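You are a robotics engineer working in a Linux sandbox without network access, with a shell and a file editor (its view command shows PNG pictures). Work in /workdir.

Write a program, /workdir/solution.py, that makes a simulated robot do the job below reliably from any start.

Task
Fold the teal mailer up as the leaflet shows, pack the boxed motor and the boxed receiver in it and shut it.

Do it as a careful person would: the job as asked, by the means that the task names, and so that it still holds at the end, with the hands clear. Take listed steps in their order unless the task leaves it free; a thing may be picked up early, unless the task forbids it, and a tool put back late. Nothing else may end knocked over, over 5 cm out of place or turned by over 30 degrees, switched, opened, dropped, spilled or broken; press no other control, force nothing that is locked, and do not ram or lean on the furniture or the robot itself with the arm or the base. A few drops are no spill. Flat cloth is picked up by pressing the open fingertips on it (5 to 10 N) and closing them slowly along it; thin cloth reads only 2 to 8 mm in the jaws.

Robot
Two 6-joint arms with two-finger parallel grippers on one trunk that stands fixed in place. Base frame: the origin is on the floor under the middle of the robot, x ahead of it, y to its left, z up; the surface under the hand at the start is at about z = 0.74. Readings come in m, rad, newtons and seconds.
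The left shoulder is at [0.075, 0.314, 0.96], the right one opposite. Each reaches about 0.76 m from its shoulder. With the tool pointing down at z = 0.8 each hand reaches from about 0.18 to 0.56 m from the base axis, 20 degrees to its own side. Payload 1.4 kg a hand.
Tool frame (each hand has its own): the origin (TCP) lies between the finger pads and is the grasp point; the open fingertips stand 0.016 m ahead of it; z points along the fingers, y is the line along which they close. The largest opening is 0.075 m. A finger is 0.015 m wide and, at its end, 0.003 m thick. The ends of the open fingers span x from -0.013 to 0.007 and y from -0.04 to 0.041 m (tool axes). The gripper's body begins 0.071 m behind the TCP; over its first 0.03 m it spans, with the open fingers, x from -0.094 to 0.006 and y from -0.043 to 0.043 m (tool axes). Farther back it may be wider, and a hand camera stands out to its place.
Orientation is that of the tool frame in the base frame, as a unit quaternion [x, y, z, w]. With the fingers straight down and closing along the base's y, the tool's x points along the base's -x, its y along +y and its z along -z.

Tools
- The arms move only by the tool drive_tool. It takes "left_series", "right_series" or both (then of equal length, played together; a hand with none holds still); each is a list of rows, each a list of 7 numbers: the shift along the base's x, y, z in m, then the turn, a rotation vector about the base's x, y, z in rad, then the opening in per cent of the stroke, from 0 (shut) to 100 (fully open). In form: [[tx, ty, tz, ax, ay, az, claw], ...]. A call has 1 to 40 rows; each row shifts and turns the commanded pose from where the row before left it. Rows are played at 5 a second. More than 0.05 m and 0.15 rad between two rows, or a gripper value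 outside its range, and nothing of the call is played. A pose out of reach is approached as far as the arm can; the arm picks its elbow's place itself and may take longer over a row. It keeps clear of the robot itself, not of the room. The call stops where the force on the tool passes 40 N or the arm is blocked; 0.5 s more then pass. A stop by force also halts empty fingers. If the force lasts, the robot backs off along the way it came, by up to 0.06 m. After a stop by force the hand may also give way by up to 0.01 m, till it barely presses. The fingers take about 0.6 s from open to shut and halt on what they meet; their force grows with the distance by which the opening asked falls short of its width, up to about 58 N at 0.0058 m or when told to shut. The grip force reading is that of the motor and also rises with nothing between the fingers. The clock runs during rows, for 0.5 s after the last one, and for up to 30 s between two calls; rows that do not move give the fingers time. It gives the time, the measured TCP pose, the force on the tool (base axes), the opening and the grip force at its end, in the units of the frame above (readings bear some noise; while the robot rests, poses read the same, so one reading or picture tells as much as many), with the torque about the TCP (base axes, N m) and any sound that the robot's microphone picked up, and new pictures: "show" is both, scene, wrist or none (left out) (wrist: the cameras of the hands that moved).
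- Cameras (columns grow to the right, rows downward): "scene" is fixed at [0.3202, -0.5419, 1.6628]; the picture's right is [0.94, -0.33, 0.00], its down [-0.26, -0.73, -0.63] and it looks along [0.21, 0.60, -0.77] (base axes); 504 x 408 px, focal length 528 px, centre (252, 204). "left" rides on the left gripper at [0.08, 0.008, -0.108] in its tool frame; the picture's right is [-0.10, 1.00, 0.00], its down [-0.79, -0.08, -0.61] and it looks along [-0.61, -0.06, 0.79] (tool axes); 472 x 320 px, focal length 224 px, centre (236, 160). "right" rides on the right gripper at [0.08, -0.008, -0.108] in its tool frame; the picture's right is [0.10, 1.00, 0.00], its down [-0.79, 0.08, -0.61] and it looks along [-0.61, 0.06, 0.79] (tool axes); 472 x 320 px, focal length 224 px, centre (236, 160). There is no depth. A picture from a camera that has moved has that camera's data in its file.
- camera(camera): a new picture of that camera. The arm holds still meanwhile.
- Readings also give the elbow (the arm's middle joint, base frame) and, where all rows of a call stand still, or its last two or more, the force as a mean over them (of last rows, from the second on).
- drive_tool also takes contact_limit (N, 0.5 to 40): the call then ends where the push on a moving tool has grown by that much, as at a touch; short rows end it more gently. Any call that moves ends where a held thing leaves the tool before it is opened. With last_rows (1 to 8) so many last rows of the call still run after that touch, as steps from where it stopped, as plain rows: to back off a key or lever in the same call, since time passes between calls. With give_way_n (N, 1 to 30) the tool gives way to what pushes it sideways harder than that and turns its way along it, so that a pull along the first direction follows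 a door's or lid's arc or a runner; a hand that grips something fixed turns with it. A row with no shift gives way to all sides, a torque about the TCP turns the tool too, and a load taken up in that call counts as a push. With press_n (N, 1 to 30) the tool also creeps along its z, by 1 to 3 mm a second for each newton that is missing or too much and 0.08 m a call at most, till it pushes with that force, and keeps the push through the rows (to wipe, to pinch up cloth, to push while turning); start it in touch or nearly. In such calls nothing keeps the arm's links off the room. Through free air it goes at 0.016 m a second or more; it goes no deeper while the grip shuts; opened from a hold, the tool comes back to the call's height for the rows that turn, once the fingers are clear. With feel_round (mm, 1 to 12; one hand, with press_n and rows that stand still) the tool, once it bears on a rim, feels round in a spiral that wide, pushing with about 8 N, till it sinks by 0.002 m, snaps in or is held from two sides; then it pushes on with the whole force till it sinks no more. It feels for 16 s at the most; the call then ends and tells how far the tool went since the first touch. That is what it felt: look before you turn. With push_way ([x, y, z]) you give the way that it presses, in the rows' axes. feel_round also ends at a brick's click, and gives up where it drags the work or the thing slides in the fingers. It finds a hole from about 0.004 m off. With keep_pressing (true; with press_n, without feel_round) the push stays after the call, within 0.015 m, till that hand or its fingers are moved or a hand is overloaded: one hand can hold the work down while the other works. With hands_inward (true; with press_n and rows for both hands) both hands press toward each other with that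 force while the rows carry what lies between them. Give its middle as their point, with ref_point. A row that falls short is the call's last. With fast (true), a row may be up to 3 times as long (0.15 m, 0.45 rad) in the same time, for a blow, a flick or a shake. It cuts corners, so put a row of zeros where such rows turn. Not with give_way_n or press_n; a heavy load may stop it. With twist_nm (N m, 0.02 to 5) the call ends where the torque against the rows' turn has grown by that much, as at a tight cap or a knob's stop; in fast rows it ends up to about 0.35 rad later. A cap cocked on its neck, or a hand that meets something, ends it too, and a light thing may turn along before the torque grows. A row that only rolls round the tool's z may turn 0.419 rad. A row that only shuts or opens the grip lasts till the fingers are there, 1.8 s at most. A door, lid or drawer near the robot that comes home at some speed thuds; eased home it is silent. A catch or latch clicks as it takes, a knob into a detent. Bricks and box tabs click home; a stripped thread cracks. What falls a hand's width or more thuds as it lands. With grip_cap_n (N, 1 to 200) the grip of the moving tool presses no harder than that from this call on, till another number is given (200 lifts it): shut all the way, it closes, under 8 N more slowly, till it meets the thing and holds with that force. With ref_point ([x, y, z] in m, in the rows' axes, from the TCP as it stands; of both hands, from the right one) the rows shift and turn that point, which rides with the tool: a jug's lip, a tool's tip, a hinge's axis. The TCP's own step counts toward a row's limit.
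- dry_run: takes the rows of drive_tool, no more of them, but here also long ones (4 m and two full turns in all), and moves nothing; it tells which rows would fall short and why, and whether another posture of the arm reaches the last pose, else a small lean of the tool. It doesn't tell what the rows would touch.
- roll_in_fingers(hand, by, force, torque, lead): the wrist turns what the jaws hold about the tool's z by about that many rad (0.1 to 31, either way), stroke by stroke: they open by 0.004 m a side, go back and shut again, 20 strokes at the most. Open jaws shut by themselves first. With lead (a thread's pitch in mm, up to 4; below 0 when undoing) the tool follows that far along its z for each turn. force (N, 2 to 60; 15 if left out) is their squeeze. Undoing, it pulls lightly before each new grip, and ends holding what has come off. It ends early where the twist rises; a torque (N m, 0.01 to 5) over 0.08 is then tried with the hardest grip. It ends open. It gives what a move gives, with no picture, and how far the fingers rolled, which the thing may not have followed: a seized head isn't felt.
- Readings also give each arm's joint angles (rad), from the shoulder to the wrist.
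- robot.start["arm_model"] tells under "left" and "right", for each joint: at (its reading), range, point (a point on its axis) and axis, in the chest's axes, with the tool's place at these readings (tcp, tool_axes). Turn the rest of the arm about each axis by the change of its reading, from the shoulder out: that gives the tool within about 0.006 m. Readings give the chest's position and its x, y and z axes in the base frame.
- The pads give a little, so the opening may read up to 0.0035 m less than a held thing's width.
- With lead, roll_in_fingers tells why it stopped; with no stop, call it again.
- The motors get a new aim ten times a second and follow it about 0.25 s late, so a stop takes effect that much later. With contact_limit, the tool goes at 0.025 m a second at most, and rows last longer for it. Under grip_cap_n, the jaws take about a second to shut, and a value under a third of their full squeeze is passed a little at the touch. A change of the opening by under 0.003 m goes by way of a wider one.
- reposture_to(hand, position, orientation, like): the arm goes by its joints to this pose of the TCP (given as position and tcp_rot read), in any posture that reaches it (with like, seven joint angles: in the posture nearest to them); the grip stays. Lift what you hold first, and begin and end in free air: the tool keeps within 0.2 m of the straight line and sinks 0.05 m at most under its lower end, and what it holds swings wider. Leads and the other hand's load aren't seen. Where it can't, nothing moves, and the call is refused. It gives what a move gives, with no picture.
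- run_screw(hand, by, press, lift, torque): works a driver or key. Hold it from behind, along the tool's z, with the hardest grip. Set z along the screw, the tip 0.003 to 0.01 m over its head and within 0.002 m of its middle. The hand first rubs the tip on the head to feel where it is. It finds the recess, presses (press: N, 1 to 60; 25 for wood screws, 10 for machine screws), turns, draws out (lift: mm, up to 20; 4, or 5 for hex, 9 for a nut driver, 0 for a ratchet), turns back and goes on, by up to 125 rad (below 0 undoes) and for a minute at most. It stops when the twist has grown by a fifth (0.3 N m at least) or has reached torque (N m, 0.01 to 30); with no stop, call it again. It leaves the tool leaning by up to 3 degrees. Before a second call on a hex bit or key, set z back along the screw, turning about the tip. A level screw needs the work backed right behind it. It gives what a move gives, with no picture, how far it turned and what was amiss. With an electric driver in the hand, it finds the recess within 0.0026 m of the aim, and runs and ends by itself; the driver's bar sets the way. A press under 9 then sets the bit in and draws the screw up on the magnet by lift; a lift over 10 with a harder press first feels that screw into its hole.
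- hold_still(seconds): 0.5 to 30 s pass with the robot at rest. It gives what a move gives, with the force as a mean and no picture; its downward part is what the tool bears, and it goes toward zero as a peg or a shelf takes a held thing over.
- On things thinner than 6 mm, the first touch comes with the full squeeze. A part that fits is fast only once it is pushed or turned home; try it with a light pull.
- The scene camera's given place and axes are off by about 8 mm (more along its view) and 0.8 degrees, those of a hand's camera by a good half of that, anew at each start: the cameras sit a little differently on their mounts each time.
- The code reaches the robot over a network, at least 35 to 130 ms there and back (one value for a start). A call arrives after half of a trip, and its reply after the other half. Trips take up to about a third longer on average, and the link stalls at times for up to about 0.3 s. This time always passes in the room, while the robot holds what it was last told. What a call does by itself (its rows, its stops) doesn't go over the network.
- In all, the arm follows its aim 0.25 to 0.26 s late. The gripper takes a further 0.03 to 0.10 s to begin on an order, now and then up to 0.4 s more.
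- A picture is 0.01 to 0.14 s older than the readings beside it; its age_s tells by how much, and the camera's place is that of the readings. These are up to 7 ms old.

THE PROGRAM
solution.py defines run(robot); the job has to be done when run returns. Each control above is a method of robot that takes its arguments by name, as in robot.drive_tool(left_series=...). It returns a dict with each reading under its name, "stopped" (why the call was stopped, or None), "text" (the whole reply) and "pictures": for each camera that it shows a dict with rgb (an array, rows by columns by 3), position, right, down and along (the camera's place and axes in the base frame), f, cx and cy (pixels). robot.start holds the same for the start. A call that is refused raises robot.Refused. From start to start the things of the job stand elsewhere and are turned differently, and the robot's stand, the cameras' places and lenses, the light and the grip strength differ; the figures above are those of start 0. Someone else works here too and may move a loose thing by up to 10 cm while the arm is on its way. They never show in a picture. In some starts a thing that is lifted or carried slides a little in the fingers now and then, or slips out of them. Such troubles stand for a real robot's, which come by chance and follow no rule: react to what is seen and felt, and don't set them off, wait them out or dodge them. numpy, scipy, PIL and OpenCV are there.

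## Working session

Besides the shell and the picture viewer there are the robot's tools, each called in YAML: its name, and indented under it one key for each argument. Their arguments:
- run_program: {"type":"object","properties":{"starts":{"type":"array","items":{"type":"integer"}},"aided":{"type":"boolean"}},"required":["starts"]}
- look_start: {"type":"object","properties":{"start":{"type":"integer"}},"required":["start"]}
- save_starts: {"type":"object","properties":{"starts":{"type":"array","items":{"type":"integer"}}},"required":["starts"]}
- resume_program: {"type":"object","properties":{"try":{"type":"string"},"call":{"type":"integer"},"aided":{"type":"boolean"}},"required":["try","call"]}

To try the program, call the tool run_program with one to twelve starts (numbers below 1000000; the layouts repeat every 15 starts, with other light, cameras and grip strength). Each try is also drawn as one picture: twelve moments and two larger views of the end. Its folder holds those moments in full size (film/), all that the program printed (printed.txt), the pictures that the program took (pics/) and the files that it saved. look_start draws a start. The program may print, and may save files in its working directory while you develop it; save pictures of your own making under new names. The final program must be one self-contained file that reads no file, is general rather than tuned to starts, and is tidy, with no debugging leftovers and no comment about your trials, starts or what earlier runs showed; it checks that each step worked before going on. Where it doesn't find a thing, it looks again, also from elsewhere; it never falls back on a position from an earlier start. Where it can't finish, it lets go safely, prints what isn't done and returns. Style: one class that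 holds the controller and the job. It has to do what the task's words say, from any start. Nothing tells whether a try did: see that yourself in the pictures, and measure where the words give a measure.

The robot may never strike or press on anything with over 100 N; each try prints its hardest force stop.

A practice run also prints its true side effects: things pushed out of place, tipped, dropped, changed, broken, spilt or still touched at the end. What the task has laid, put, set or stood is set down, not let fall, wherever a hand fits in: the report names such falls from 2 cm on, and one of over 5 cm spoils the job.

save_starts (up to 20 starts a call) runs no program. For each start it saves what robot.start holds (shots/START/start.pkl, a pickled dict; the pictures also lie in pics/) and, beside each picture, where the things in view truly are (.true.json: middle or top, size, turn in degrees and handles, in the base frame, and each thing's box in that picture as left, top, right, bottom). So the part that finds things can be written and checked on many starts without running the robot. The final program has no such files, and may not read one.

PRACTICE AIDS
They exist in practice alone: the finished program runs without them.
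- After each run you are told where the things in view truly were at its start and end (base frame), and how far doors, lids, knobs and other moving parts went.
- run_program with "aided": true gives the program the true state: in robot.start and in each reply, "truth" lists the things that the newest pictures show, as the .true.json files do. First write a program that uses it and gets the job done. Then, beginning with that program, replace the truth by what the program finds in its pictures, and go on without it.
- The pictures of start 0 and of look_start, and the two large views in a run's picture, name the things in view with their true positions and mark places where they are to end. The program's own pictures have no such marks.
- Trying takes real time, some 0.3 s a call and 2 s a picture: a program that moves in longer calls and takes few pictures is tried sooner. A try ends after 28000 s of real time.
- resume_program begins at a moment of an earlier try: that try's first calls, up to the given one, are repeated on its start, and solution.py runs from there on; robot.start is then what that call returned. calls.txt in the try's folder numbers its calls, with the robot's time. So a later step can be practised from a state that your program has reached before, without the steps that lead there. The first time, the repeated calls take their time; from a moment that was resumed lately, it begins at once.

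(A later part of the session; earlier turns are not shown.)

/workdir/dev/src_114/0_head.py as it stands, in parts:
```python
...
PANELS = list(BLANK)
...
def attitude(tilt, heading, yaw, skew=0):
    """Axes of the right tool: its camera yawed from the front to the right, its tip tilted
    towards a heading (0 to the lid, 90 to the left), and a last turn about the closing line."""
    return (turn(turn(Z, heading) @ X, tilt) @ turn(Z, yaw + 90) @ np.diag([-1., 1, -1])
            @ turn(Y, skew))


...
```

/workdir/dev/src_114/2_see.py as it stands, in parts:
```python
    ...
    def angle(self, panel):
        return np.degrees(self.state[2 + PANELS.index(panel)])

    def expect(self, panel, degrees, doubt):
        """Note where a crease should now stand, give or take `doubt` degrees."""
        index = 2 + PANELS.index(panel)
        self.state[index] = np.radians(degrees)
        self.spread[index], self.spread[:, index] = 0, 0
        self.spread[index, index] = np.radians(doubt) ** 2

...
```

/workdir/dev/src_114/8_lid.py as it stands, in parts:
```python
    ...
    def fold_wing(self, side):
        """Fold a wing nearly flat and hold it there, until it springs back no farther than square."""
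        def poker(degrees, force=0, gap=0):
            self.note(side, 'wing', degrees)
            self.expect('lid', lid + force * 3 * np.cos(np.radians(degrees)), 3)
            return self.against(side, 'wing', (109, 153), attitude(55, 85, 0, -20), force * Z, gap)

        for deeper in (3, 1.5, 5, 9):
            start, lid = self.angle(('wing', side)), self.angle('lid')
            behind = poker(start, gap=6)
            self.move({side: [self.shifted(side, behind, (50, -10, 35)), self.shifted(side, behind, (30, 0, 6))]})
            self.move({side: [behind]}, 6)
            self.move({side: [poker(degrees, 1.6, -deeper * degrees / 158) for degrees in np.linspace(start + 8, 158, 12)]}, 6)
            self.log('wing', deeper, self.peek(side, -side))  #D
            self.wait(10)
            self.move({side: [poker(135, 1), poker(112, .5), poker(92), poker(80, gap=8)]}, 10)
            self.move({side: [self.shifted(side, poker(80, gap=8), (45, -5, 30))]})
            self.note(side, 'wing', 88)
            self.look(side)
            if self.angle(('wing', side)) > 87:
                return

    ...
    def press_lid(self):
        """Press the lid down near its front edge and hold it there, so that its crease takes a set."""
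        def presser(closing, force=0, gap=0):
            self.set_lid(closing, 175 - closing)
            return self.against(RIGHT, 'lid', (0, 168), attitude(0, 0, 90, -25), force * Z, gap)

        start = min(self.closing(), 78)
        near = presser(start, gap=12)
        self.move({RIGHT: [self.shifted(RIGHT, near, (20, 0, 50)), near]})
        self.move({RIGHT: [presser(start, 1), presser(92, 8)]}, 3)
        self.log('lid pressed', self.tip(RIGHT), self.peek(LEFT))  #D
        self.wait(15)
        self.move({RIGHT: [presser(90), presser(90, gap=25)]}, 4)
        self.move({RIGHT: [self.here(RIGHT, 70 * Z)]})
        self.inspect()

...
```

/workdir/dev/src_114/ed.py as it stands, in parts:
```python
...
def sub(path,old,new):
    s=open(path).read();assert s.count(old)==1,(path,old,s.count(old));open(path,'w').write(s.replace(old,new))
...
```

View /workdir/pics/a.png

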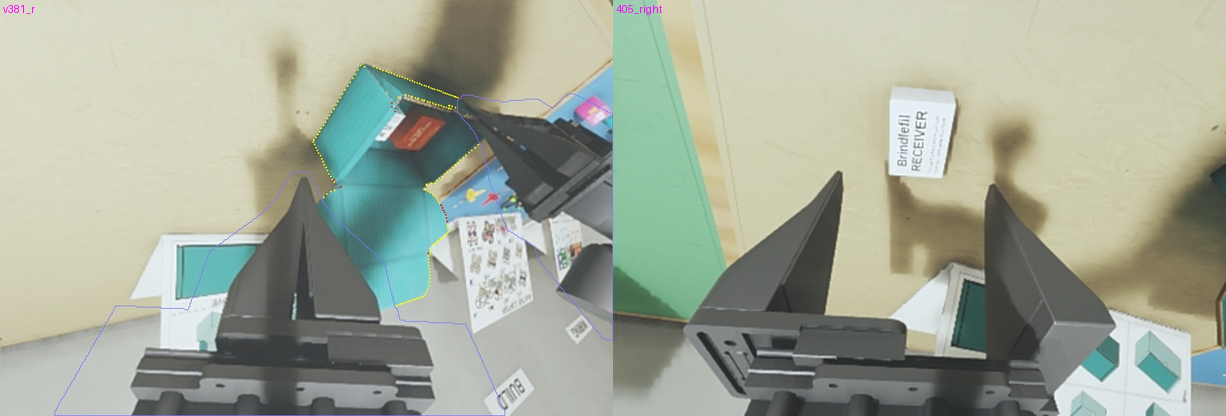

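```bash
cd /workdir/src; cat 3_cal.py 4_boxes.py
```

```text
    # ---- Learning the arms' and cameras' errors from the flat blank ----

    def sight(self, view, rough):
        """Place a hand's camera against the flat blank, for the calibration."""
        view.doubt = np.r_[[15] * 3, [.05] * 3] if rough else np.r_[[5] * 3, [.02] * 3]
        still = np.eye(len(self.state)) * 1e-10
        state = self.search([view], self.state, 60, range(-9, 10, 3)) if rough else self.state
        fit = self.fit([view], state, still, widths=(16, 12, 8, 8, 5, 5, 3, 2, 1.2, .8, .8))
        if fit.share < .85: self.log('sight', view.side, fit.share, fit.sought.sum(), view.twist[:3], view.twist[3:] * 1e3)  #D
        if fit.share > .75 and fit.found.sum() > 70:
            noise = np.linalg.inv(fit.certainty) + np.diag(np.r_[[.7] * 3, [.0025] * 3] ** 2)
            self.sightings[-1].append((view.side, view.joints, np.linalg.cholesky(np.linalg.inv(noise)).T,
                                       np.linalg.inv(self.mailer(state)) @ self.camera_of(view)))

    def tip_corners(self, width):
        return np.array([(TIP_CORNER + Y * width / 2) * (1, sign, 1) for sign in (1, -1)])

    def find_fingertips(self, side, views):
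        """The pixels of both open fingertips, in what the views of a hand have in common."""
        arm, view = self.arms[side], views[0]
        colours = np.array([each.rgb[..., ::2] - each.rgb[..., 1:2] for each in views])
        colourful = np.sort(np.linalg.norm(colours, axis=3), axis=0)[-(len(views) + 1) // 2:].mean(0)
        local = carry(np.linalg.inv(arm.mount), self.tip_corners(arm.width))
        found, guesses = [], view.centre + view.focal * local[:, :2] / local[:, 2:]
        for guess in guesses:
            corner = np.int32(guess) - (30, 30)
            patch = cv2.resize(colourful[corner[1]:, corner[0]:][:70, :60], None, fx=4, fy=4)
            grey = np.uint8(patch < (np.percentile(patch, 3) + np.percentile(patch, 60)) / 2)
            _, labels, stats, _ = cv2.connectedComponentsWithStats(cv2.morphologyEx(grey, cv2.MORPH_OPEN, np.ones((3, 3))))
            if len(stats) < 2:
                return None
            rows, columns = np.nonzero(labels == 1 + np.argmax(stats[1:, cv2.CC_STAT_AREA]))
            found.append(corner + np.array([columns[rows < rows.min() + 8].mean() + .5, rows.min()]) / 4 - .5)
        found = np.array(found)
        self.log('tips', side, found.ravel(), np.diff(found - guesses, axis=0))  #D
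        if (np.abs(np.diff(found - guesses, axis=0)) > (10, 4)).any():
            return None
        return (found - view.centre) / view.focal, arm.width

    def solve_errors(self):
        """The arms' errors, and the blank's places, that explain all sightings best. Gives the worst misfit."""
        def sighting(side, joints, weight, camera, values):
            arm, errors = self.arms[side], values[:count]
            seen = self.mailer(values[count:]) @ camera @ np.linalg.inv(self.wrist_camera(arm, np.eye(4), errors))
            return weight @ twist_between(self.true_pose(arm, joints, errors), seen)

        def fingertips(side, rays, width, errors):
            camera = self.wrist_camera(self.arms[side], np.eye(4), errors)
            local = carry(np.linalg.inv(camera), self.tip_corners(width))
            return (local[:, :2] / local[:, 2:] - rays).ravel() / .0015

        count = len(ERROR_SPREAD)
        own = {RIGHT: np.arange(count), LEFT: count + np.arange(count)}
        terms = [(partial(fingertips, side, *seen), own[side]) for side, seen in self.fingertips.items() if seen]
        for place, sightings in enumerate(self.sightings):
            terms += [(partial(sighting, *seen), np.r_[own[seen[0]], 2 * count + 3 * place + np.arange(3)])
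                      for seen in sightings]
        values = np.concatenate([self.arms[RIGHT].errors, self.arms[LEFT].errors] + self.blank_places)
        mean = np.r_[np.zeros(2 * count), values[2 * count:]]
        spread = np.r_[ERROR_SPREAD, ERROR_SPREAD, [30, 30, .1] * len(self.sightings)]
        for tolerance in (1e3, 30, 6, 6):
            matrix, vector = np.eye(len(values)), (mean - values) / spread
            worst = 0
            for term, used in terms:
                misfit = term(values[used])
                slopes = np.array([term(values[used] + step) - misfit for step in np.diag(spread[used] * 1e-3)]) * 1e3
                weight = 1 / (1 + misfit @ misfit / tolerance ** 2)
                matrix[np.ix_(used, used)] += weight * slopes @ slopes.T
                vector[used] -= weight * slopes @ misfit
                worst = max(worst, np.linalg.norm(misfit))
            values = values + spread * np.linalg.solve(matrix, vector)
        for side, arm in self.arms.items():
            arm.errors = values[own[side]]
            arm.goal = self.true_pose(arm, arm.wanted)
        self.blank_places = list(values[2 * count:].reshape(-1, 3))
        self.state[:3] = self.blank_places[-1]
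        self.log('solved', worst, np.sqrt(np.mean((values / spread)[:2 * count] ** 2)), self.state[:2], np.degrees(self.state[2]))  #D
        return worst

    def square_frame(self, place):
        """A frame on the table that lies as the mailer's does when its lid is farthest from the robot."""
        return self.mailer(np.r_[place[:2], -np.pi / 2])

    def reachable(self, side, point):
        try:
            joints = self.joints_for(self.arms[side], point.pose, USUAL_POSTURE)
        except Failed:
            return False
        return .5 < joints[2] < 2.65 and self.trunk_room(self.arms[side], joints) > 12

    def gather_sightings(self, viewpoints):
        origin = self.square_frame(carry(self.mailer(), BLANK_MIDDLE))
        self.sightings.append([])
        self.blank_places.append(self.state[:3].copy())
        views = {side: [] for side in HANDS}
        for number, (place, angles) in enumerate(viewpoints):
            points = {side: self.at(side, place, attitude(*angles), STROKE, origin=origin) for side in HANDS}
            points = {side: [point] for side, point in points.items() if self.reachable(side, point)}
            self.travel(points)
            for side in points:
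                views[side].append(self.take(side))
                self.sight(views[side][-1], rough=len(views[side]) < 3)
            if number < 2:
                self.solve_errors()
        for side in HANDS:
            if len(views[side]) > 2 and not self.fingertips.get(side):
                self.fingertips[side] = self.find_fingertips(side, views[side])

    def calibrate(self, viewpoints):
        """Look at the flat blank from several places and learn where hands and cameras truly are."""
        errors, fingertips = [arm.errors for arm in self.arms.values()], dict(self.fingertips)
        for tolerance in (5, 5, 8):
            self.gather_sightings(viewpoints)
            if self.solve_errors() < tolerance and all(sum(seen[0] == side for seen in self.sightings[-1]) > 1 for side in HANDS):
                break
            del self.sightings[-1], self.blank_places[-1]
            self.arms[RIGHT].errors, self.arms[LEFT].errors = errors
            self.fingertips = dict(fingertips)
            self.find_blank()
        else:
            raise Failed('the hand cameras do not agree on where the blank is')
        view = self.take(0)
        view.doubt = np.r_[[12] * 3, [.015] * 3]
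        if self.fit([view], self.state, np.eye(len(self.state)) * 1e-10).share > .6:
            self.scene_error = self.scene_error + view.twist


    # ---- Finding the boxes ----

    @staticmethod
    def box_colour(view, name):
        """An image that rises by about 1 from the surroundings to the box."""
        red, green, blue = np.moveaxis(view.rgb, 2, 0)
        if name == 'motor':
            redness, yellowness = np.log((red + 15) / (green + 15)), np.log((green + 15) / (blue + 15))
            mat = (redness + yellowness > 0) & (redness > -.15) & (view.hidden == 0)
            orange = np.clip((redness - np.median(np.r_[redness[mat], .08]) - .05) / .2, 0, 1.6)
            return cv2.morphologyEx(np.float32(orange * np.clip(yellowness / .1 + 1.2, 0, 1)), cv2.MORPH_CLOSE, np.ones((3, 3)))
        white = np.minimum(np.minimum(red, green), blue)
        return (np.log(white + 20) - .4 * np.log(275 - white)) / .33

    def box_scores(self, view, name, colour, places, slack):
        """How well a box at each x, y and yaw matches a view: 1 if its outline and its top show clearly."""
        half = np.array(BOXES[name]) / 2
        normals = np.repeat([X, Y, -X, -Y], 7, 0)
        rim = (normals + cross(Z, normals) * np.tile(np.linspace(-.85, .85, 7), 4)[:, None]) * half
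        top = np.array([(x, y, 0) for x in np.linspace(-.6, .6, 7) for y in np.linspace(-.5, .5, 5)]) * half
        axes = Rotation.from_rotvec(places[:, 2:] * Z).as_matrix().transpose(0, 2, 1)
        middles = np.c_[places[:, :2], np.full(len(places), TABLE + 2 * half[2])][:, None]
        rim, normals, top = rim @ axes + middles, normals @ axes, top @ axes + middles
        sight = rim - self.camera_of(view)[:3, 3]
        if name == 'motor':
            rim[..., 2] -= 2 * half[2] * (np.sum(sight * normals, 2) < 0)
        step = normals * (slack + 1.2 * np.linalg.norm(sight, axis=2, keepdims=True) / view.focal)
        inner, outer, top = (self.sample(colour, self.project(view, points), np.nan) for points in (rim - step, rim + step, top))
        sides = np.nan_to_num(np.clip(inner - outer, -1, 1)).reshape(-1, 4, 7).mean(2)
        if name == 'motor':
            top = top - np.median(np.nan_to_num(outer), 1)[:, None]
        else:
            top = 2 * (np.median(np.nan_to_num(inner), 1)[:, None] - top)
        top = np.clip(1.6 * np.nan_to_num(np.clip(top, -1, 1)).mean(1), 0, 1)
        return .5 * sides.mean(1) + .25 * np.sort(sides, 1)[:, :2].mean(1) + .25 * top

    def spot_box(self, view, name, middle, half):
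        """The likeliest places of a box within `half` mm of a point, best first, with their scores."""
        colour, cell = self.box_colour(view, name), 4
        plan = np.uint8(self.from_above(view, 10 * colour, middle, half + 40, cell, BOXES[name][2]))
        seen = self.from_above(view, 1 - view.hidden, middle, half + 40, cell, BOXES[name][2])
        odd = np.float32(plan) - cv2.medianBlur(plan, 25)
        odd = cv2.GaussianBlur(np.minimum(np.maximum(odd, -odd / 3), 15) * seen, (0, 0), 3.5)[10:-10, 10:-10]
        peaks = np.argwhere((odd == cv2.dilate(odd, np.ones((9, 9)))) & (odd > 2))
        colour[view.hidden > 0] = np.nan
        found = []
        for peak in sorted(peaks, key=lambda peak: -odd[tuple(peak)])[:40]:
            place = np.r_[middle[:2] + peak * cell - half, 0]
            for step, turns in ((5, range(0, 180, 15)), (1.5, range(-9, 10, 3)), (.5, range(-3, 4))):
                trials = place + np.stack(np.meshgrid(*[step * np.arange(-3, 4)] * 2, np.radians(turns)), -1).reshape(-1, 3)
                scores = self.box_scores(view, name, colour, trials, .8 + step / 2)
                place = trials[scores > scores.max() - .01].mean(0) if step < 1 else trials[np.argmax(scores)]
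                if scores.max() < .2:
                    break
            teal = self.sample(view.teal, self.project(view, np.r_[place[:2], TABLE + BOXES[name][2]] + 8 * np.r_[[X, Y, -X, -Y]]))
            found.append((scores.max() - .15 * teal.min(), place))
        return sorted(found, key=lambda pair: -pair[0])

    def note_box(self, name, views, middle, half, least, bonus=0):
        """Keep the best place at which the views show a box, if clearly enough; the expected place has a bonus."""
        found = [(score + bonus * (np.linalg.norm(place[:2] - middle[:2]) < 12) - .15 * (self.room(place[None])[0] < 15), place)
                 for view in views for score, place in self.spot_box(view, name, middle, half)]
        score, place = max(found, key=lambda pair: pair[0], default=(0, None))
        self.log_box(name, views, score, place, middle, half)  #D
        if score > least:
            self.boxes[name] = place
        return score > least

    def survey(self, number):
        """Views of the whole mat from one of the lookouts."""
        place, angles = LOOKOUTS[number % len(LOOKOUTS)]
        origin = self.square_frame((0, 0))
        self.travel({side: [self.at(side, place, attitude(*angles), STROKE, origin=origin)] for side in HANDS})
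        return [self.take(side) for side in (0, RIGHT, LEFT)]

    def find_box(self, name, views=None):
        """Look for a box all over the mat."""
        for number in range(2 * len(LOOKOUTS)):
            views = views or self.survey(number)
            if self.note_box(name, views, np.array([470, 0]), 520, .75 if number < len(LOOKOUTS) else .55):
                return
            views = None
        raise Failed(f'the {name} is nowhere to be seen')

    # ---- Handling the boxes ----

    def box_grip(self, grip, place, rise=0, opening=0, down=0, back=0):
        """A waypoint with the fingertips about a box, or above it."""
        origin = self.mailer(np.r_[place[:2], place[2] + grip.quarter * np.pi / 2])
        return self.at(grip.side, (back + 4 * np.sin(np.radians(grip.skew)), 0, GRIP_HEIGHT + rise), attitude(0, 0, 90, grip.skew),
                       opening, -down * Z, origin)

    def strain(self, grip, place):
        """How awkward a grip is for its arm; infinite if it is out of reach or touches the mailer."""
        arm = self.arms[grip.side]
        try:
            joints = np.array([self.joints_for(arm, self.box_grip(grip, place, rise).pose, USUAL_POSTURE) for rise in (0, 90)])
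        except Failed:
            return np.inf
        hand = carry(self.box_grip(grip, place).pose, self.hand_corners)
        local = carry(np.linalg.inv(self.mailer()), hand)
        crowded = self.angle('back') > 30 and (np.abs(local[:, :2] - (0, 25)) < (92, 88)).all(1).any()
        if crowded or (joints < EASY_JOINTS[0]).any() or (joints > EASY_JOINTS[1]).any() or self.trunk_room(arm, joints[0]) < 0:
            return np.inf
        return np.sum((2 * (joints[0] - EASY_JOINTS.mean(0)) / np.ptp(EASY_JOINTS, axis=0)) ** 2)

    def box_grips(self, name, place, for_packing=False):
        """The ways to take hold of a box, easiest first; far away also askew, so that the jaws turn the box."""
        side = RIGHT if place[1] < 0 else LEFT
        choices = [(range(4), (0, -10, -20, -30, -40)), (np.add.outer(range(4), (-.22, 0, .22)).flat, (-38, -46))]
        for quarters, skews in [((0, 2) if name == 'receiver' else range(4), (-10, -20, -30))] if for_packing else choices:
            grips = [SimpleNamespace(side=side, quarter=quarter, skew=skew) for quarter in quarters for skew in skews]
            for grip in grips:
                grip.width = BOXES[name][1 - round(grip.quarter) % 2]
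                grip.cost = self.strain(grip, place) + abs(grip.skew + 10) / 40 + grip.width / 20 + (grip.quarter % 1 > 0)
            grips = sorted((grip for grip in grips if grip.cost < np.inf), key=lambda grip: grip.cost)
            if grips:
                break
        return grips

    def approach_box(self, name):
        """Bring the nearer hand over a box, searching for the box anew if it is gone. Tells whether it got there."""
        for number in range(4):
            place = self.boxes[name]
            grips = self.box_grips(name, place)
            if not grips:
                return False
            grip = grips[number * len(grips) // 4]
            self.travel({grip.side: [self.box_grip(grip, place, 110, STROKE, back=5 - grip.skew)]})
            if self.note_box(name, [self.take(grip.side)], place, 120, .65, .25):
                return bool(self.box_grips(name, self.boxes[name]))
            self.find_box(name)
        raise Failed(f'the {name} is not where it was seen')

    def pick_box(self, name, grip):
        """Lift a box off the table. Tells whether the hand holds it."""
        side, seen = grip.side, self.boxes[name]
        self.move({side: [self.box_grip(grip, seen, rise, STROKE) for rise in (90, 50)]})
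        if not self.note_box(name, [self.take(side)], seen, 40, .6, .3):
            return False
        place = self.boxes[name]
        place[2] = seen[2] + wrap(place[2] - seen[2], np.pi / 2 if name == 'motor' else np.pi)
        if np.linalg.norm((place - seen) * (1, 1, 60)) > 22:
            return False
        self.move({side: [self.box_grip(grip, place, rise, STROKE) for rise in (25, 0)]}, 8)
        if self.tip(side)[2] < GRIP_HEIGHT + 6:
            self.move({side: [self.box_grip(grip, place)] * 7}, grip_cap_n=BOX_SQUEEZE)
        if self.holds(grip):
            self.move({side: [self.box_grip(grip, place, 30)]}, 8)
        if not self.holds(grip):
            self.withdraw(side)
            return False
        return True

    def holds(self, grip):
        return abs(self.arms[grip.side].width - grip.width + 1) < 5

    def withdraw(self, side, opening=STROKE):
        """Open the fingers and lift them straight up."""
        self.move({side: [self.here(side, opening=opening)] * 4}, grip_cap_n=200)
        self.move({side: [self.here(side, 25 * Z)]}, 8)
        self.move({side: [self.here(side, 80 * Z)]})

    def set_box(self, grip, place, level=0):
        """Lower a held box until it rests, and let go. Tells whether it was held until then."""
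        for rise, down, pace in ((12, 0, 10), (0, 3, 3)):
            if self.holds(grip):
                self.move({grip.side: [self.box_grip(grip, place, level + rise), self.box_grip(grip, place, level + rise, down=down)]}, pace)
                self.require(self.tip(grip.side)[2] < 50 or not self.holds(grip), 'the box rests on a wall')
        held = self.holds(grip)
        self.withdraw(grip.side, grip.width + 5 if held else 0)
        return held

    def shift_box(self, name, grip, deliver):
        """Pick a box up and deliver it to a new place; if that fails, put it back."""
        if not self.pick_box(name, grip):
            return
        try:
            deliver()
        except Failed:
            if self.holds(grip):
                self.resume_aim(grip.side)
                self.move({grip.side: [self.here(grip.side, 40 * Z), self.box_grip(grip, self.boxes[name], 85)]}, 20)
                self.set_box(grip, self.boxes[name])
            raise

    def parking(self, name):
        """A grip on a box, and a place out of the way from which it can be packed."""
        place = self.boxes[name]
        grips = self.box_grips(name, place)
        outward = 1 if place[1] > 0 else -1
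        spots = np.array([(x, outward * y) for x in range(440, 640, 10) for y in range(170, 400, 10)], float)
        costs = (np.linalg.norm(spots - (self.target[0] + 100, outward * 290), axis=1)
                 - 12 * self.merit(name, spots) + 12 * np.maximum(38 - self.room(spots), 0))
        for spot in spots[np.argsort(costs)[:20]]:
            for yaw in sorted(range(0, 360, 15), key=lambda yaw: abs(wrap(yaw + 15 * outward, 180))):
                goal = np.r_[spot, np.radians(yaw)]
                for grip in grips:
                    if (abs(wrap(goal[2] - place[2], 2 * np.pi)) < 2 and self.strain(grip, goal) < np.inf
                            and self.box_grips(name, goal, for_packing=True)):
                        return grip, goal
        raise Failed(f'there is no place to put the {name} aside')

    def park_box(self, name):
        def deliver():
            self.move({grip.side: [self.box_grip(grip, goal, 30)]}, 20)
            if self.set_box(grip, goal):
                self.boxes[name] = goal

        grip, goal = self.parking(name)
        self.log('park', name, vars(grip), self.boxes[name], goal)  #D
        self.shift_box(name, grip, deliver)

    def clear_mat(self):
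        """Put aside the boxes that lie in the way of the blank or of the hands."""
        for name in BOXES:
            enough = -6
            for _ in range(7):
                self.require(self.approach_box(name), f'the {name} is out of reach')
                if self.merit(name, self.boxes[name][None, :2])[0] > enough:
                    break
                self.park_box(name)
                enough = min(enough, self.merit(name, self.parking(name)[1][None, :2])[0] - 20)
            else:
                raise Failed(f'the {name} could not be put aside')

    def in_mailer(self, name):
        """A box's x and y in the mailer's frame."""
        return carry(np.linalg.inv(self.mailer()), (*self.boxes[name][:2], TABLE))[:2]

    def depth_in_mailer(self, name):
        """By how many mm a box's middle lies within the mailer's walls."""
        return min((72, 42) - np.abs(self.in_mailer(name)))

    def stow_box(self, name, grip):
        """Carry the held box over the mailer and set it down in the half away from the other box."""
        def inside(x):
            return np.r_[carry(self.mailer(), (x, 1, 0))[:2], self.state[2]]

        other, = set(BOXES) - {name}
        side, square = grip.side, SimpleNamespace(**{**vars(grip), 'quarter': 0})
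        slot = -34 if self.in_mailer(other)[0] > (0 if self.depth_in_mailer(other) > 0 else self.in_mailer(name)[0]) else 34
        self.move({side: [self.box_grip(grip, self.boxes[name], 70), self.box_grip(square, inside(side * 190), 85)]}, 20)
        if self.holds(grip):
            self.look(-side)
            self.move({side: [self.box_grip(square, inside(slot), 85)]}, 20)
        held = self.set_box(square, inside(slot), CARD)
        self.move({side: [self.at(side, (side * slot - 25, 0, 115), attitude(0, 0, 90), STROKE)]})
        if held:
            self.boxes[name] = inside(slot)
        seen = self.note_box(name, [self.take(side)], inside(slot), 40, .55)
        self.stand_by(side)
        if not held and not seen:
            self.find_box(name)

    def pack_box(self, name):
        """Put a box in the mailer, or first where it can be gripped for that."""
        if not self.approach_box(name):
            if self.depth_in_mailer(name) < 0:
                self.require(abs(self.boxes[name][1]) < 220, f'the {name} is out of reach')
                self.inspect()
                self.slide_mailer((self.target[0], -140 * np.sign(self.boxes[name][1])))
            return
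        grips = self.box_grips(name, self.boxes[name], for_packing=True)
        if not grips or abs(self.state[1]) > 70 and abs(self.boxes[name][1]) < 200:
            self.park_box(name)
        elif abs(self.state[1]) > 70:
            self.inspect()
            self.slide_mailer(self.target)
        else:
            self.log('pack', name, vars(grips[0]))  #D
            self.shift_box(name, grips[0], partial(self.stow_box, name, grips[0]))
            if self.depth_in_mailer(name) > 0:
                self.inspect()
```

```bash
cd /workdir/src; cat 4_lay.py 9_tail.py mk.py
```

```text
    # ---- Laying things out ----

    def find_blank(self, views=None):
        """Look for the flat blank all over the mat."""
        for number in range(2 * len(LOOKOUTS)):
            views = views or self.survey(number)
            start = self.search(views, np.r_[450, 0, 0, self.state[3:]], 280, range(0, 360, 6))
            for view in views:
                view.doubt = view.doubt * (3 if self.sightings else 10)
            fit = self.fit(views, start, np.diag(np.r_[100, 100, .01, [1e-6] * (len(PANELS) - 1)]), (16, 12, 8, 5, 3, 2, 1.2, .8))
            self.log('found', fit.state[:2], np.degrees(fit.state[2]), fit.share, fit.sought.sum(), self.peek())  #D
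            if fit.share > .6:
                self.state[:3], self.spread[:3, :3] = fit.state[:3], np.diag([9, 9, 4e-4])
                self.spread[:3, 3:], self.spread[3:, :3] = 0, 0
                for arm in self.arms.values():
                    arm.goal = self.true_pose(arm, arm.wanted)
                return
            views = None
        raise Failed('the blank is nowhere to be seen')

    def map_mat(self, views):
        """Find how far the bare mat goes, and choose where on it the mailer is to be folded."""
        votes = 0
        for view in views:
            near, farther = (cv2.dilate(self.silhouette(view, self.state), np.ones((size, size))) for size in (13, 35))
            red, _, blue = np.moveaxis(view.rgb, 2, 0)
            warmth, seen = (red - blue) / (red + blue + 10), (near == 0) & (view.hidden == 0)
            if (seen & (farther > 0)).sum() > 200:
                usual = np.median(warmth[seen & (farther > 0)])
                votes = votes + usual * self.from_above(view, np.where(warmth < .45 * usual, 1, -1) * seen, (500, 0), 500, 5, 0)
        foreign = np.uint8((votes > 0) & (np.arange(201) > 86)[:, None])
        foreign = cv2.morphologyEx(cv2.morphologyEx(foreign, cv2.MORPH_CLOSE, np.ones((7, 7))), cv2.MORPH_OPEN, np.ones((15, 15)))
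        for flank in (foreign[:, 45::-1], foreign[:, 155:]):
            flank |= np.maximum.accumulate(flank[87:120].mean(0) > .4)
        self.room_map = 5 * cv2.distanceTransform(1 - foreign, cv2.DIST_L2, 5)
        outline = np.c_[self.edge_points, np.zeros(len(self.edge_points))]
        self.target = next(((x, 0) for x in range(405, 350, -5) if self.room(carry(self.square_frame((x, 0)), outline)).min() > 12), (350, 0))
        self.log('target', self.target, 'room', self.room(np.array([[450, 0], [530, 230], [530, -230]])))  #D
        cv2.imwrite('room.png', np.uint8(np.dstack([foreign * 255, np.clip(votes * 300 + 128, 0, 255), np.clip(self.room_map, 0, 255)]))[::-1, ::-1])  #D

    def room(self, points):
        """How far points on the mat are from its far and side ends and from the leaflet."""
        return self.sample(self.room_map, (points[:, 1::-1] + (500, 0)) / 5)

    def next_stroke(self, state):
        """The frame about the blank's middle, and where the next stroke is to take it: x, y and yaw."""
        now = np.r_[carry(self.mailer(state), BLANK_MIDDLE)[:2], state[2]]
        final = carry(self.square_frame(self.target), BLANK_MIDDLE)[:2]
        swing = wrap(-np.pi / 2 - state[2], 2 * np.pi)
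        if abs(swing) > .45:
            places = final - np.outer(np.arange(0, 61, 5), (1, 0))
            final = places[np.argmax(np.minimum(self.room(places), 228))]
            cramped = self.room(now[None])[0] < 215 and np.linalg.norm(now[:2] - final) > 25
            swing = 0 if cramped else np.clip(swing, -1.05, 1.05)
        return now, np.r_[final, now[2] + swing]

    def state_about(self, middle):
        return np.r_[carry(self.mailer(middle), -BLANK_MIDDLE)[:2], middle[2], self.state[3:]]

    def merit(self, name, spots):
        """By how much a box at each spot would be in the way of the blank, the hands or other things (0 or below)."""
        local = carry(np.linalg.inv(self.square_frame(self.target)), np.c_[spots, np.full(len(spots), TABLE)])
        gaps = [np.linalg.norm(np.maximum(np.abs(local[:, :2] - (0, y)) - half, 0), axis=1) - 30 for y, half in HAND_ZONES]
        gaps += [np.linalg.norm(spots - place[:2], axis=1) - 100 for other, place in self.boxes.items() if other != name]
        outline, state = np.c_[self.edge_points, np.zeros(len(self.edge_points))][::3], self.state
        for _ in range(6 if self.angle('back') < 30 else 0):
            for middle in np.linspace(*self.next_stroke(state), 8):
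                state = self.state_about(middle)
                gaps.append(2 * np.linalg.norm(spots[:, None] - carry(self.mailer(state), outline)[:, :2], axis=2).min(1) - 90)
        return np.minimum(np.min(gaps, axis=0), 0)

    def in_nook(self, side, nook, axes, middle, gap=0, height=0):
        """A waypoint with the shut fingertips in a nook of the blank, whose middle is at x, y and yaw."""
        seat = carry(self.mailer(self.state_about(middle)), (*nook[:2], 0) + gap * turn(Z, nook[2]) @ X)
        return self.at(side, (height + self.ahead(axes, Z)) * Z, axes, origin=self.square_frame(seat))

    def choose_nooks(self, start, end):
        """Each hand's nook and attitude for a stroke, so that the hands stay side by side."""
        def slant(pair):
            line = np.arctan2(pair[0][1] - pair[1][1], pair[0][0] - pair[1][0])
            return max(abs(wrap(line + middle[2] + np.pi / 2, 2 * np.pi)) for middle in (start, end))

        for pair in sorted((pair[::order] for pair in NOOKS for order in (1, -1)), key=slant)[:3]:
            holds = {side: (nook, axes) for side, nook in zip(HANDS, pair)
                     for axes in (attitude(*angles) for angles in NOOK_ATTITUDES[::-1])
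                     if all(self.reachable(side, self.in_nook(side, nook, axes, middle, 18, height))
                            for middle in (start, end) for height in (0, 50))}
            if len(holds) == 2 and slant(pair) < 1.1:
                return holds
        return None

    def skim(self, paths):
        """Lead fingertips along the table, bearing on it just hard enough to stay down."""
        def tip(side):
            return self.true_pose(self.arms[side], self.arms[side].joints)[:3, 3]

        extra, table = {side: -1.2 * Z for side in paths}, {side: tip(side)[2] for side in paths}
        for points in zip(*paths.values()):
            for side, point in zip(paths, points):
                point.pose[2, 3], point.push = table[side], point.push + extra[side]
            self.move({side: [point] for side, point in zip(paths, points)}, 5)
            for side, point in zip(paths, points):
                miss = point.pose[:3, 3] - tip(side)
                self.log('  skim', side, miss, extra[side], self.felt(side)) if self.verbose2 else 0  #D
                self.require(np.linalg.norm(miss) < 45, 'a hand is held up')
                table[side] += min(.15, -miss[2])
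                relief = .25 * miss[2] - .2 if miss[2] < -.8 else .05 * max(0, np.linalg.norm(miss) - 4)
                extra[side] = np.clip(extra[side] + np.r_[.05 * miss[:2], relief], (-2.5, -2.5, -3.5), (2.5, 2.5, 1.5))

    def slide_blank(self):
        """Take the flat blank between both hands' fingertips and slide it a stroke towards the target."""
        def finger(side, share, gap, height=0, down=0, squeeze=0, drag=0):
            point, *others = (self.in_nook(hand, *holds[hand], start + (end - start) * (share + later), gap, height)
                              for hand, later in ((side, 0), (side, .01), (-side, 0)))
            way, across = ((other.pose - point.pose)[:3, 3] for other in others)
            point.push = drag * way / (np.linalg.norm(way) + .1) + squeeze * across / np.linalg.norm(across) - down * Z
            return point

        def fingers(*steps):
            return {side: [finger(side, *step) for step in steps] for side in HANDS}

        start, goal = self.next_stroke(self.state)
        for part in ((1, 1, 1), (1, 1, .5), (1, 1, 0), (.5, .5, 0)):
            end = start + (goal - start) * part
            holds = self.choose_nooks(start, end)
            if holds:
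                break
        self.require(holds, 'the blank is out of reach')
        self.log('stroke', start, end, [h[0] for h in holds.values()], np.array([np.degrees(np.arccos(-h[1][2, 2])) for h in holds.values()]))  #D
        self.move(fingers((0, 18, 50), (0, 18, 10)))
        self.move(fingers((0, 18, 0), (0, 18, 0, 3)), 4)
        count = 2 + int(np.linalg.norm((end - start) * (1, 1, 170)) / 13)
        self.skim(fingers(*[(0, gap, 0, 0, 1.2) for gap in (11, 5, 0, 0)],
                          *[(min(1, number / count), 0, 0, 0, .8, .9) for number in range(1, count + 3)]))
        self.move(fingers((1, 1, 0, .5), (1, 10, 3), (1, 16, 15)), 5)
        origin = self.square_frame(end)
        self.move({side: [self.here(side, 35 * Z), self.at(side, (100, -70, 100), attitude(20, 40, 20), origin=origin)] for side in HANDS})
        self.state = self.state_about(end)
        self.find_blank([self.take(side) for side in HANDS])
        self.log('STROKE ERR', (self.next_stroke(self.state)[0] - end) * (1, 1, 57.3), 'of', (end - start) * (1, 1, 57.3))  #D

    def squareness(self):
        """By how many mm the blank lies within its tolerance of the target."""
        start, end = self.next_stroke(self.state)
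        return 10 - max(170 * abs(end[2] - start[2]), np.linalg.norm(end[:2] - start[:2]))

def run(robot):
    MailerJob(robot).run()
#!/usr/bin/env python3
"""mk.py final | mk.py [exp.py] [RUN mark]"""
import sys,glob,base64,zlib,os,pickle
os.chdir('/workdir/src');a=sys.argv[1:]
parts=sorted(glob.glob('[0-8]*_*.py'));body=''.join(open(p).read() for p in parts)
if a==['final']:
    s=''.join(l for l in (body+open('9_tail.py').read()).splitlines(True) if not l.rstrip().endswith('#D'))
else:
    s=body+open('dev.py').read()
    if a and a[0].endswith('.py'): s+='\n'+open('x/lib.py').read()+open('x/'+a.pop(0)).read()
    else: s+='\ndef exp(job): job.run()\n'
    if a:
        d=glob.glob(f'/workdir/runs/{a[0]}*')[0];raw=open(f'{d}/mark_{a[1]}.pkl','rb').read()
        s+=f'''
def run(robot):
    import pickle,zlib,base64
    job=MailerJob.__new__(MailerJob);vars(job).update(pickle.loads(zlib.decompress(base64.b64decode({base64.b64encode(zlib.compress(raw))!r}))))
    job.robot,job.reading=robot,robot.start;job.build_blank();job.hand_corners=np.vstack(job.hand_shape(STROKE))
    for arm in job.arms.values(): arm.limits[2]=ELBOW_RANGE
    for arm in job.arms.values(): job.read_arm(arm)
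    exp(job)
'''
        print('resume',d[9:],pickle.loads(raw)['calls'])
    else: s+='\ndef run(robot):\n    exp(MailerJob(robot))\n'
compile(s,'solution.py','exec')
open(os.environ.get('OUT','/workdir/solution.py'),'w').write(s)
```

```bash
cd /workdir/src; cat ed.py; python3 - <<'E'
from ed import *
sub('2_see.py', '''    def expect(self, panel, degrees, doubt):''', '''    def doubt(self, panel):
        return np.degrees(np.sqrt(np.diag(self.spread)[2 + PANELS.index(panel)]))

    def expect(self, panel, degrees, doubt):''')
sub('8_lid.py', "        for deeper in (3, 1.5, 5, 9):", "        for deeper in (3, 1.5, 5, 9)[:2 + self.tries]:")
sub('8_lid.py', "            if self.angle(('wing', side)) > 87:", "            if self.angle(('wing', side)) + self.doubt(('wing', side)) > 88:")
sub('8_lid.py', "attitude(0, 0, 90, -25), force * Z, gap)", "attitude(0, 0, 90, -25), force * (Z + .08 * Y), gap)")
sub('8_lid.py', "(0, 168), attitude", "(0, 166), attitude")
sub('8_lid.py', "presser(92, 8)]", "presser(92, 6)]")
E
OUT=/tmp/t/final.py ./mk.py final; wc /tmp/t/final.py; awk 'length>120' /tmp/t/final.py | wc -l; python3 -m pyflakes /tmp/t/final.py; which black yapf autopep8 ruff; python3 - <<'E'
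import ast,re
s=open('/tmp/t/final.py').read();t=ast.parse(s)
names=[n.name for n in ast.walk(t) if isinstance(n,ast.FunctionDef)]+[x.id for n in t.body if isinstance(n,ast.Assign) for tt in n.targets for x in ast.walk(tt) if isinstance(x,ast.Name)]
print('unused',[n for n in set(names) if len(re.findall(r'\b'+n+r'\b',s))<2])
c=[n for n in t.body if isinstance(n,ast.ClassDef)][-1]
print('nodoc',[(n.name,n.end_lineno-n.lineno) for n in c.body+t.body if isinstance(n,ast.FunctionDef) and not ast.get_docstring(n)])
E
grep -h "left the tool" ../runs/11[34]*/log.txt ../runs/108*/log.txt | cut -c1-70 | head -40
```

```text
import re
def sub(path,old,new):
    s=open(path).read();assert s.count(old)==1,(path,old,s.count(old));open(path,'w').write(s.replace(old,new))
def fn(path,name,new):
    "replace a def (method or function) by name"
    s=open(path).read()
    m=re.search(r'^( *)(@staticmethod\n *)?def '+name+r'\(',s,re.M);assert m,name
    ind=m.group(1);e=re.compile(r'\n\n+(?= {0,%d}\S)'%len(ind)).search(s,m.end())
    end=e.start()+1 if e else len(s.rstrip('\n'))+1
    open(path,'w').write(s[:m.start()]+new.strip('\n')+'\n'+s[end:] if new.strip() else s[:m.start()]+s[end:].lstrip('\n'))
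  2030  12805 111007 /tmp/t/final.py
44
unused ['__init__', 'on_level', 'felt']
nodoc [('__init__', 11), ('new_arm', 19), ('read_arm', 5), ('base_error', 2), ('true_pose', 3), ('wait', 1), ('panel_at', 2), ('angle', 1), ('doubt', 1), ('given_camera', 2), ('wrist_camera', 1), ('tint_view', 5), ('camera_of', 2), ('project', 2), ('sample', 1), ('silhouette', 8), ('tip_corners', 1), ('reachable', 5), ('gather_sightings', 16), ('holds', 1), ('park_box', 7), ('state_about', 1), ('let_go', 2), ('note', 1), ('raise_back_wall', 24), ('raise_front_wall', 17), ('stand_by', 1), ('fold_ears', 10), ('strip', 1), ('note_strip', 2), ('leave_tuck', 2), ('require', 2), ('lay_out', 11), ('begin_back_wall', 6), ('raise_walls', 4), ('fold_all_ears', 3), ('lift_strips', 2), ('close_walls', 7), ('pack', 2), ('crease_wing', 7), ('fold_flaps', 4), ('tuck_in', 2), ('shut', 2), ('finish', 3), ('run', 9), ('frame', 3), ('turn', 1), ('cross', 1), ('hinge', 2), ('carry', 1), ('twist_between', 1), ('wrap', 1), ('run', 1)]
439   l [ 48.1 109.7 158. ] e [0.1 2.1 2.1] F [-0.9  0.8 -1.7] w17 sto
309   l [80.8 -2.5 22.4] e [ 2.4 -4.5 -1.6] F [-0.2  0.8  0.4] w18 sto
279   r [80.2 -2.2 21.9] e [ 1.8 -4.2 -2.1] F [-0.4  0.9 -1. ] w18 sto
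313   l [80.3 -6.7 19.4] e [ 1.9 -8.7 -4.6] F [0.1 1.4 0.4] w18 stoppe
314   l [79.4 -2.6 21.9] e [ 1.  -4.6 -2.1] F [-0.   0.8  0.4] w21 sto
316   r [83.2 -3.5 21.9] e [ 4.8 -5.5 -2.1] F [-0.2  0.3  1.9] w18 sto
488   l [ 49.9 105.2 152.1] e [ 1.9 -6.6 -1.7] F [ 1.6 -2.2  5.7] w17 
417   l [82.7 -3.7 22. ] e [ 4.3 -5.7 -2. ] F [-0.6  1.3 -0.9] w21 sto
418   r [78.4 -7.  43.7] e [ 3.  -2.5 -2.3] F [-0.6  1.4 -9.5] w9 stop
418   l [81.9 -4.  22. ] e [ 3.5 -6.  -2. ] F [-0.4  1.1 -0.7] w21 sto
542   l [ 47.1 105.1 157.9] e [-0.9  0.6  0.5] F [ 0.3 -0.3  0.7] w17 
260   r [81.1 -2.7 21.8] e [ 2.7 -4.7 -2.2] F [0.3 0.  2.1] w16 stoppe
294   l [77.4 -7.  16.8] e [-1.  -9.  -7.2] F [0.8 0.6 2.3] w20 stoppe
265   r [80.2 -3.8 22.1] e [ 1.8 -5.8 -1.9] F [ 0.   0.8 -0. ] w21 sto
261   r [80.9 -1.8 21.2] e [ 2.5 -3.8 -2.8] F [-0.2  0.5  0.9] w21 sto
299   l [77.4 -7.4 14.9] e [-1.  -9.4 -9.1] F [1.2 0.  4.4] w21 stoppe
431   l [ 48.7 110.8 157.8] e [0.7 0.1 3.7] F [-1.   0.9 -1.7] w17 sto
248   r [81.3 -3.3 21.7] e [ 2.9 -5.3 -2.3] F [-0.5  1.3 -0.3] w21 sto
282   l [79.5 -6.1 18.3] e [ 1.1 -8.1 -5.7] F [0.5 0.4 2.2] w21 stoppe
405   l [ 48.8 113.1 157.4] e [0.8 0.8 3.6] F [-0.6  0.4 -1.7] w17 sto
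322   r [80.9 -3.4 21.2] e [ 2.5 -5.4 -2.8] F [-0.1  0.8  1.1] w21 sto
442   l [ 48.5 112.1 154.4] e [0.5 0.6 0.8] F [-0.4  0.3 -0.8] w16 sto
262   r [79.8 -3.4 21.8] e [ 1.4 -5.4 -2.2] F [-0.   1.2 -0. ] w20 sto
312   r [79.4 -4.3 20.1] e [ 1.  -6.3 -3.9] F [0.1 0.6 0.6] w21 stoppe
346   l [78.4 -6.7 18.5] e [ 0.  -8.7 -5.5] F [0.7 0.5 2.5] w21 stoppe
412   r [84.4 -1.4 23.9] e [ 3.2 -3.4 10.9] F [ -1.1   3.5 -10.5] w11 
413   r [83.6 -0.5 19. ] e [ 2.5 -2.5  6. ] F [-0.9  2.4 -9.1] w11 sto
413   l [79.8 22.4 32.2] e [0.  4.5 1.7] F [  0.3  -3.  -13.4] w2 stop
422   l [81.3 -8.  81.5] e [ -1.1  -3.4 -40. ] F [  5.8 -19.9  17.2] w
python3.13: No module named pyflakes
which: no black in (/usr/local/sbin:/usr/local/bin:/usr/sbin:/usr/bin:/sbin:/bin)
which: no yapf in (/usr/local/sbin:/usr/local/bin:/usr/sbin:/usr/bin:/sbin:/bin)
which: no autopep8 in (/usr/local/sbin:/usr/local/bin:/usr/sbin:/usr/bin:/sbin:/bin)
which: no ruff in (/usr/local/sbin:/usr/local/bin:/usr/sbin:/usr/bin:/sbin:/bin)
```

```bash
cd /workdir/src; grep -n "on_level\|felt(" x/lib.py ../dev/*.py | cut -c1-80 | head -5; for f in [0-8]*_*.py; do awk -v f=$f 'length>120 && $0 !~ /#D$/ {print f":"NR":"$0}' $f; done
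```

```text
0_head.py:78:         for pair in [((122, -52, -45), (-122, 52, 135)), ((75, 184, 40), (-122, -52, 225)), ((75, 184, 40), (0, -96, -90))]]
2_see.py:339:        """Update the mailer's model from these cameras; it may have slid by `shift` mm. Tells whether they showed it."""
3_cal.py:29:            _, labels, stats, _ = cv2.connectedComponentsWithStats(cv2.morphologyEx(grey, cv2.MORPH_OPEN, np.ones((3, 3))))
3_cal.py:114:            if self.solve_errors() < tolerance and all(sum(seen[0] == side for seen in self.sightings[-1]) > 1 for side in HANDS):
4_boxes.py:12:            return cv2.morphologyEx(np.float32(orange * np.clip(yellowness / .1 + 1.2, 0, 1)), cv2.MORPH_CLOSE, np.ones((3, 3)))
4_boxes.py:29:        inner, outer, top = (self.sample(colour, self.project(view, points), np.nan) for points in (rim - step, rim + step, top))
4_boxes.py:51:                trials = place + np.stack(np.meshgrid(*[step * np.arange(-3, 4)] * 2, np.radians(turns)), -1).reshape(-1, 3)
4_boxes.py:56:            teal = self.sample(view.teal, self.project(view, np.r_[place[:2], TABLE + BOXES[name][2]] + 8 * np.r_[[X, Y, -X, -Y]]))
4_boxes.py:62:        found = [(score + bonus * (np.linalg.norm(place[:2] - middle[:2]) < 12) - .15 * (self.room(place[None])[0] < 15), place)
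4_boxes.py:91:        return self.at(grip.side, (back + 4 * np.sin(np.radians(grip.skew)), 0, GRIP_HEIGHT + rise), attitude(0, 0, 90, grip.skew),
4_boxes.py:98:            joints = np.array([self.joints_for(arm, self.box_grip(grip, place, rise).pose, USUAL_POSTURE) for rise in (0, 90)])
4_boxes.py:104:        if crowded or (joints < EASY_JOINTS[0]).any() or (joints > EASY_JOINTS[1]).any() or self.trunk_room(arm, joints[0]) < 0:
4_boxes.py:112:        for quarters, skews in [((0, 2) if name == 'receiver' else range(4), (-10, -20, -30))] if for_packing else choices:
4_boxes.py:116:                grip.cost = self.strain(grip, place) + abs(grip.skew + 10) / 40 + grip.width / 20 + (grip.quarter % 1 > 0)
4_boxes.py:169:                self.move({grip.side: [self.box_grip(grip, place, level + rise), self.box_grip(grip, place, level + rise, down=down)]}, pace)
4_boxes.py:243:        slot = -34 if self.in_mailer(other)[0] > (0 if self.depth_in_mailer(other) > 0 else self.in_mailer(name)[0]) else 34
4_boxes.py:244:        self.move({side: [self.box_grip(grip, self.boxes[name], 70), self.box_grip(square, inside(side * 190), 85)]}, 20)
4_lay.py:11:            fit = self.fit(views, start, np.diag(np.r_[100, 100, .01, [1e-6] * (len(PANELS) - 1)]), (16, 12, 8, 5, 3, 2, 1.2, .8))
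4_lay.py:31:                votes = votes + usual * self.from_above(view, np.where(warmth < .45 * usual, 1, -1) * seen, (500, 0), 500, 5, 0)
4_lay.py:33:        foreign = cv2.morphologyEx(cv2.morphologyEx(foreign, cv2.MORPH_CLOSE, np.ones((7, 7))), cv2.MORPH_OPEN, np.ones((15, 15)))
4_lay.py:38:        self.target = next(((x, 0) for x in range(405, 350, -5) if self.room(carry(self.square_frame((x, 0)), outline)).min() > 12), (350, 0))
4_lay.py:64:        gaps = [np.linalg.norm(np.maximum(np.abs(local[:, :2] - (0, y)) - half, 0), axis=1) - 30 for y, half in HAND_ZONES]
4_lay.py:65:        gaps += [np.linalg.norm(spots - place[:2], axis=1) - 100 for other, place in self.boxes.items() if other != name]
4_lay.py:70:                gaps.append(2 * np.linalg.norm(spots[:, None] - carry(self.mailer(state), outline)[:, :2], axis=2).min(1) - 90)
4_lay.py:138:        self.move({side: [self.here(side, 35 * Z), self.at(side, (100, -70, 100), attitude(20, 40, 20), origin=origin)] for side in HANDS})
5_tools.py:64:        return self.at(side, carry(panel, (*point, CARD / 2) - back * axes[:, 2]), panel[:3, :3] @ axes, opening, **options)
6_walls.py:94:        self.move({RIGHT: [grip(tip * (1 - share), tip + (62 - tip) * min(1, 2 * share), down=3) for share in (.25, .5, .75, 1)]}, 8)
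6_walls.py:98:        self.move({RIGHT: [grip(0, 90, down=3), grip(0, 70, down=1), grip(0, 58), grip(0, 58, 30), grip(0, 58, 30, 60)]}, 12)
6_walls.py:112:        self.move({RIGHT: [poker(degrees, 3) for degrees in range(75, 126, 12)] + [poker(132, 4), poker(141, 6 + 1.5 * self.tries)]}, 6)
6_walls.py:173:            return self.pinch(side, 'front', degrees, (38, -80), attitude(90, 0, 90, -40), opening, back, push=-down * Z)
7_sides.py:58:            return self.at(side, (outside - max(opening, 12.5) / 2, 2, height), attitude(-4, 90, 0, -32), opening, -down * Z)
7_sides.py:91:            return self.at(side, carry(panel, (42, 213, CARD + 3 + gap)), attitude(48, 45, 40), push=-force * panel[:3, 2])
7_sides.py:130:        pose = origin @ hinge(X, Y * crease, np.radians(degrees)) @ np.linalg.inv(origin) @ self.true_pose(arm, arm.joints)
7_sides.py:139:        self.move({side: [SimpleNamespace(pose=origin @ held, opening=arm.opening, push=-Z) for origin in (start, end)]}, 6)
8_lid.py:16:            self.move({side: [poker(degrees, 1.6, -deeper * degrees / 158) for degrees in np.linspace(start + 8, 158, 12)]}, 6)
8_lid.py:63:        self.move({LEFT: [self.tuck_grip(*step) for step in np.linspace((closing, slope - closing, 2), (-lean, lean + 68, 5), 7)]}, 6)
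8_lid.py:92:            return self.at(side, front + across * span / 2 + lift * Z, axes, span - 2.5, forward * normal - force * lid[:3, 1])
8_lid.py:111:                           corner(early + 3, 97, tilt, 0, 2.7, .8), corner(max(early + 3, 36), 97, max(tilt, 10), 0, 2.7, .8)]}, 5, 14, 10)
8_lid.py:112:        self.steer({side: [corner(closing, 97, tilt, 0, 2.7, .6) for closing, tilt in ((max(early + 3, 46), 17), (56, 21), (64, 24))]
8_lid.py:114:        self.steer({side: [on_lid(75, 17, 58, 5), on_lid(78, 9, 66, 8)] + [on_lid(closing, 3, 68, 9) for closing in (83, 88, 92)]}, 4, 30, (5, 5, 0))
8_lid.py:151:        above = {RIGHT: self.shifted(RIGHT, near[RIGHT], (30, 5, 60)), LEFT: self.shifted(LEFT, near[LEFT], (60, 5, 70))}
8_run.py:12:            self.travel({side: [self.at(side, place, attitude(*angles), origin=self.square_frame(self.state))] for side in HANDS})
8_run.py:153:            self.achieve(f'put the {name} in the mailer', partial(self.pack_box, name), partial(self.depth_in_mailer, name), tries=9)
8_run.py:166:            self.achieve(f'fold the {name} wing in', partial(self.crease_wing, side), self.beyond(86, ('wing', side)), 6, 3)
```

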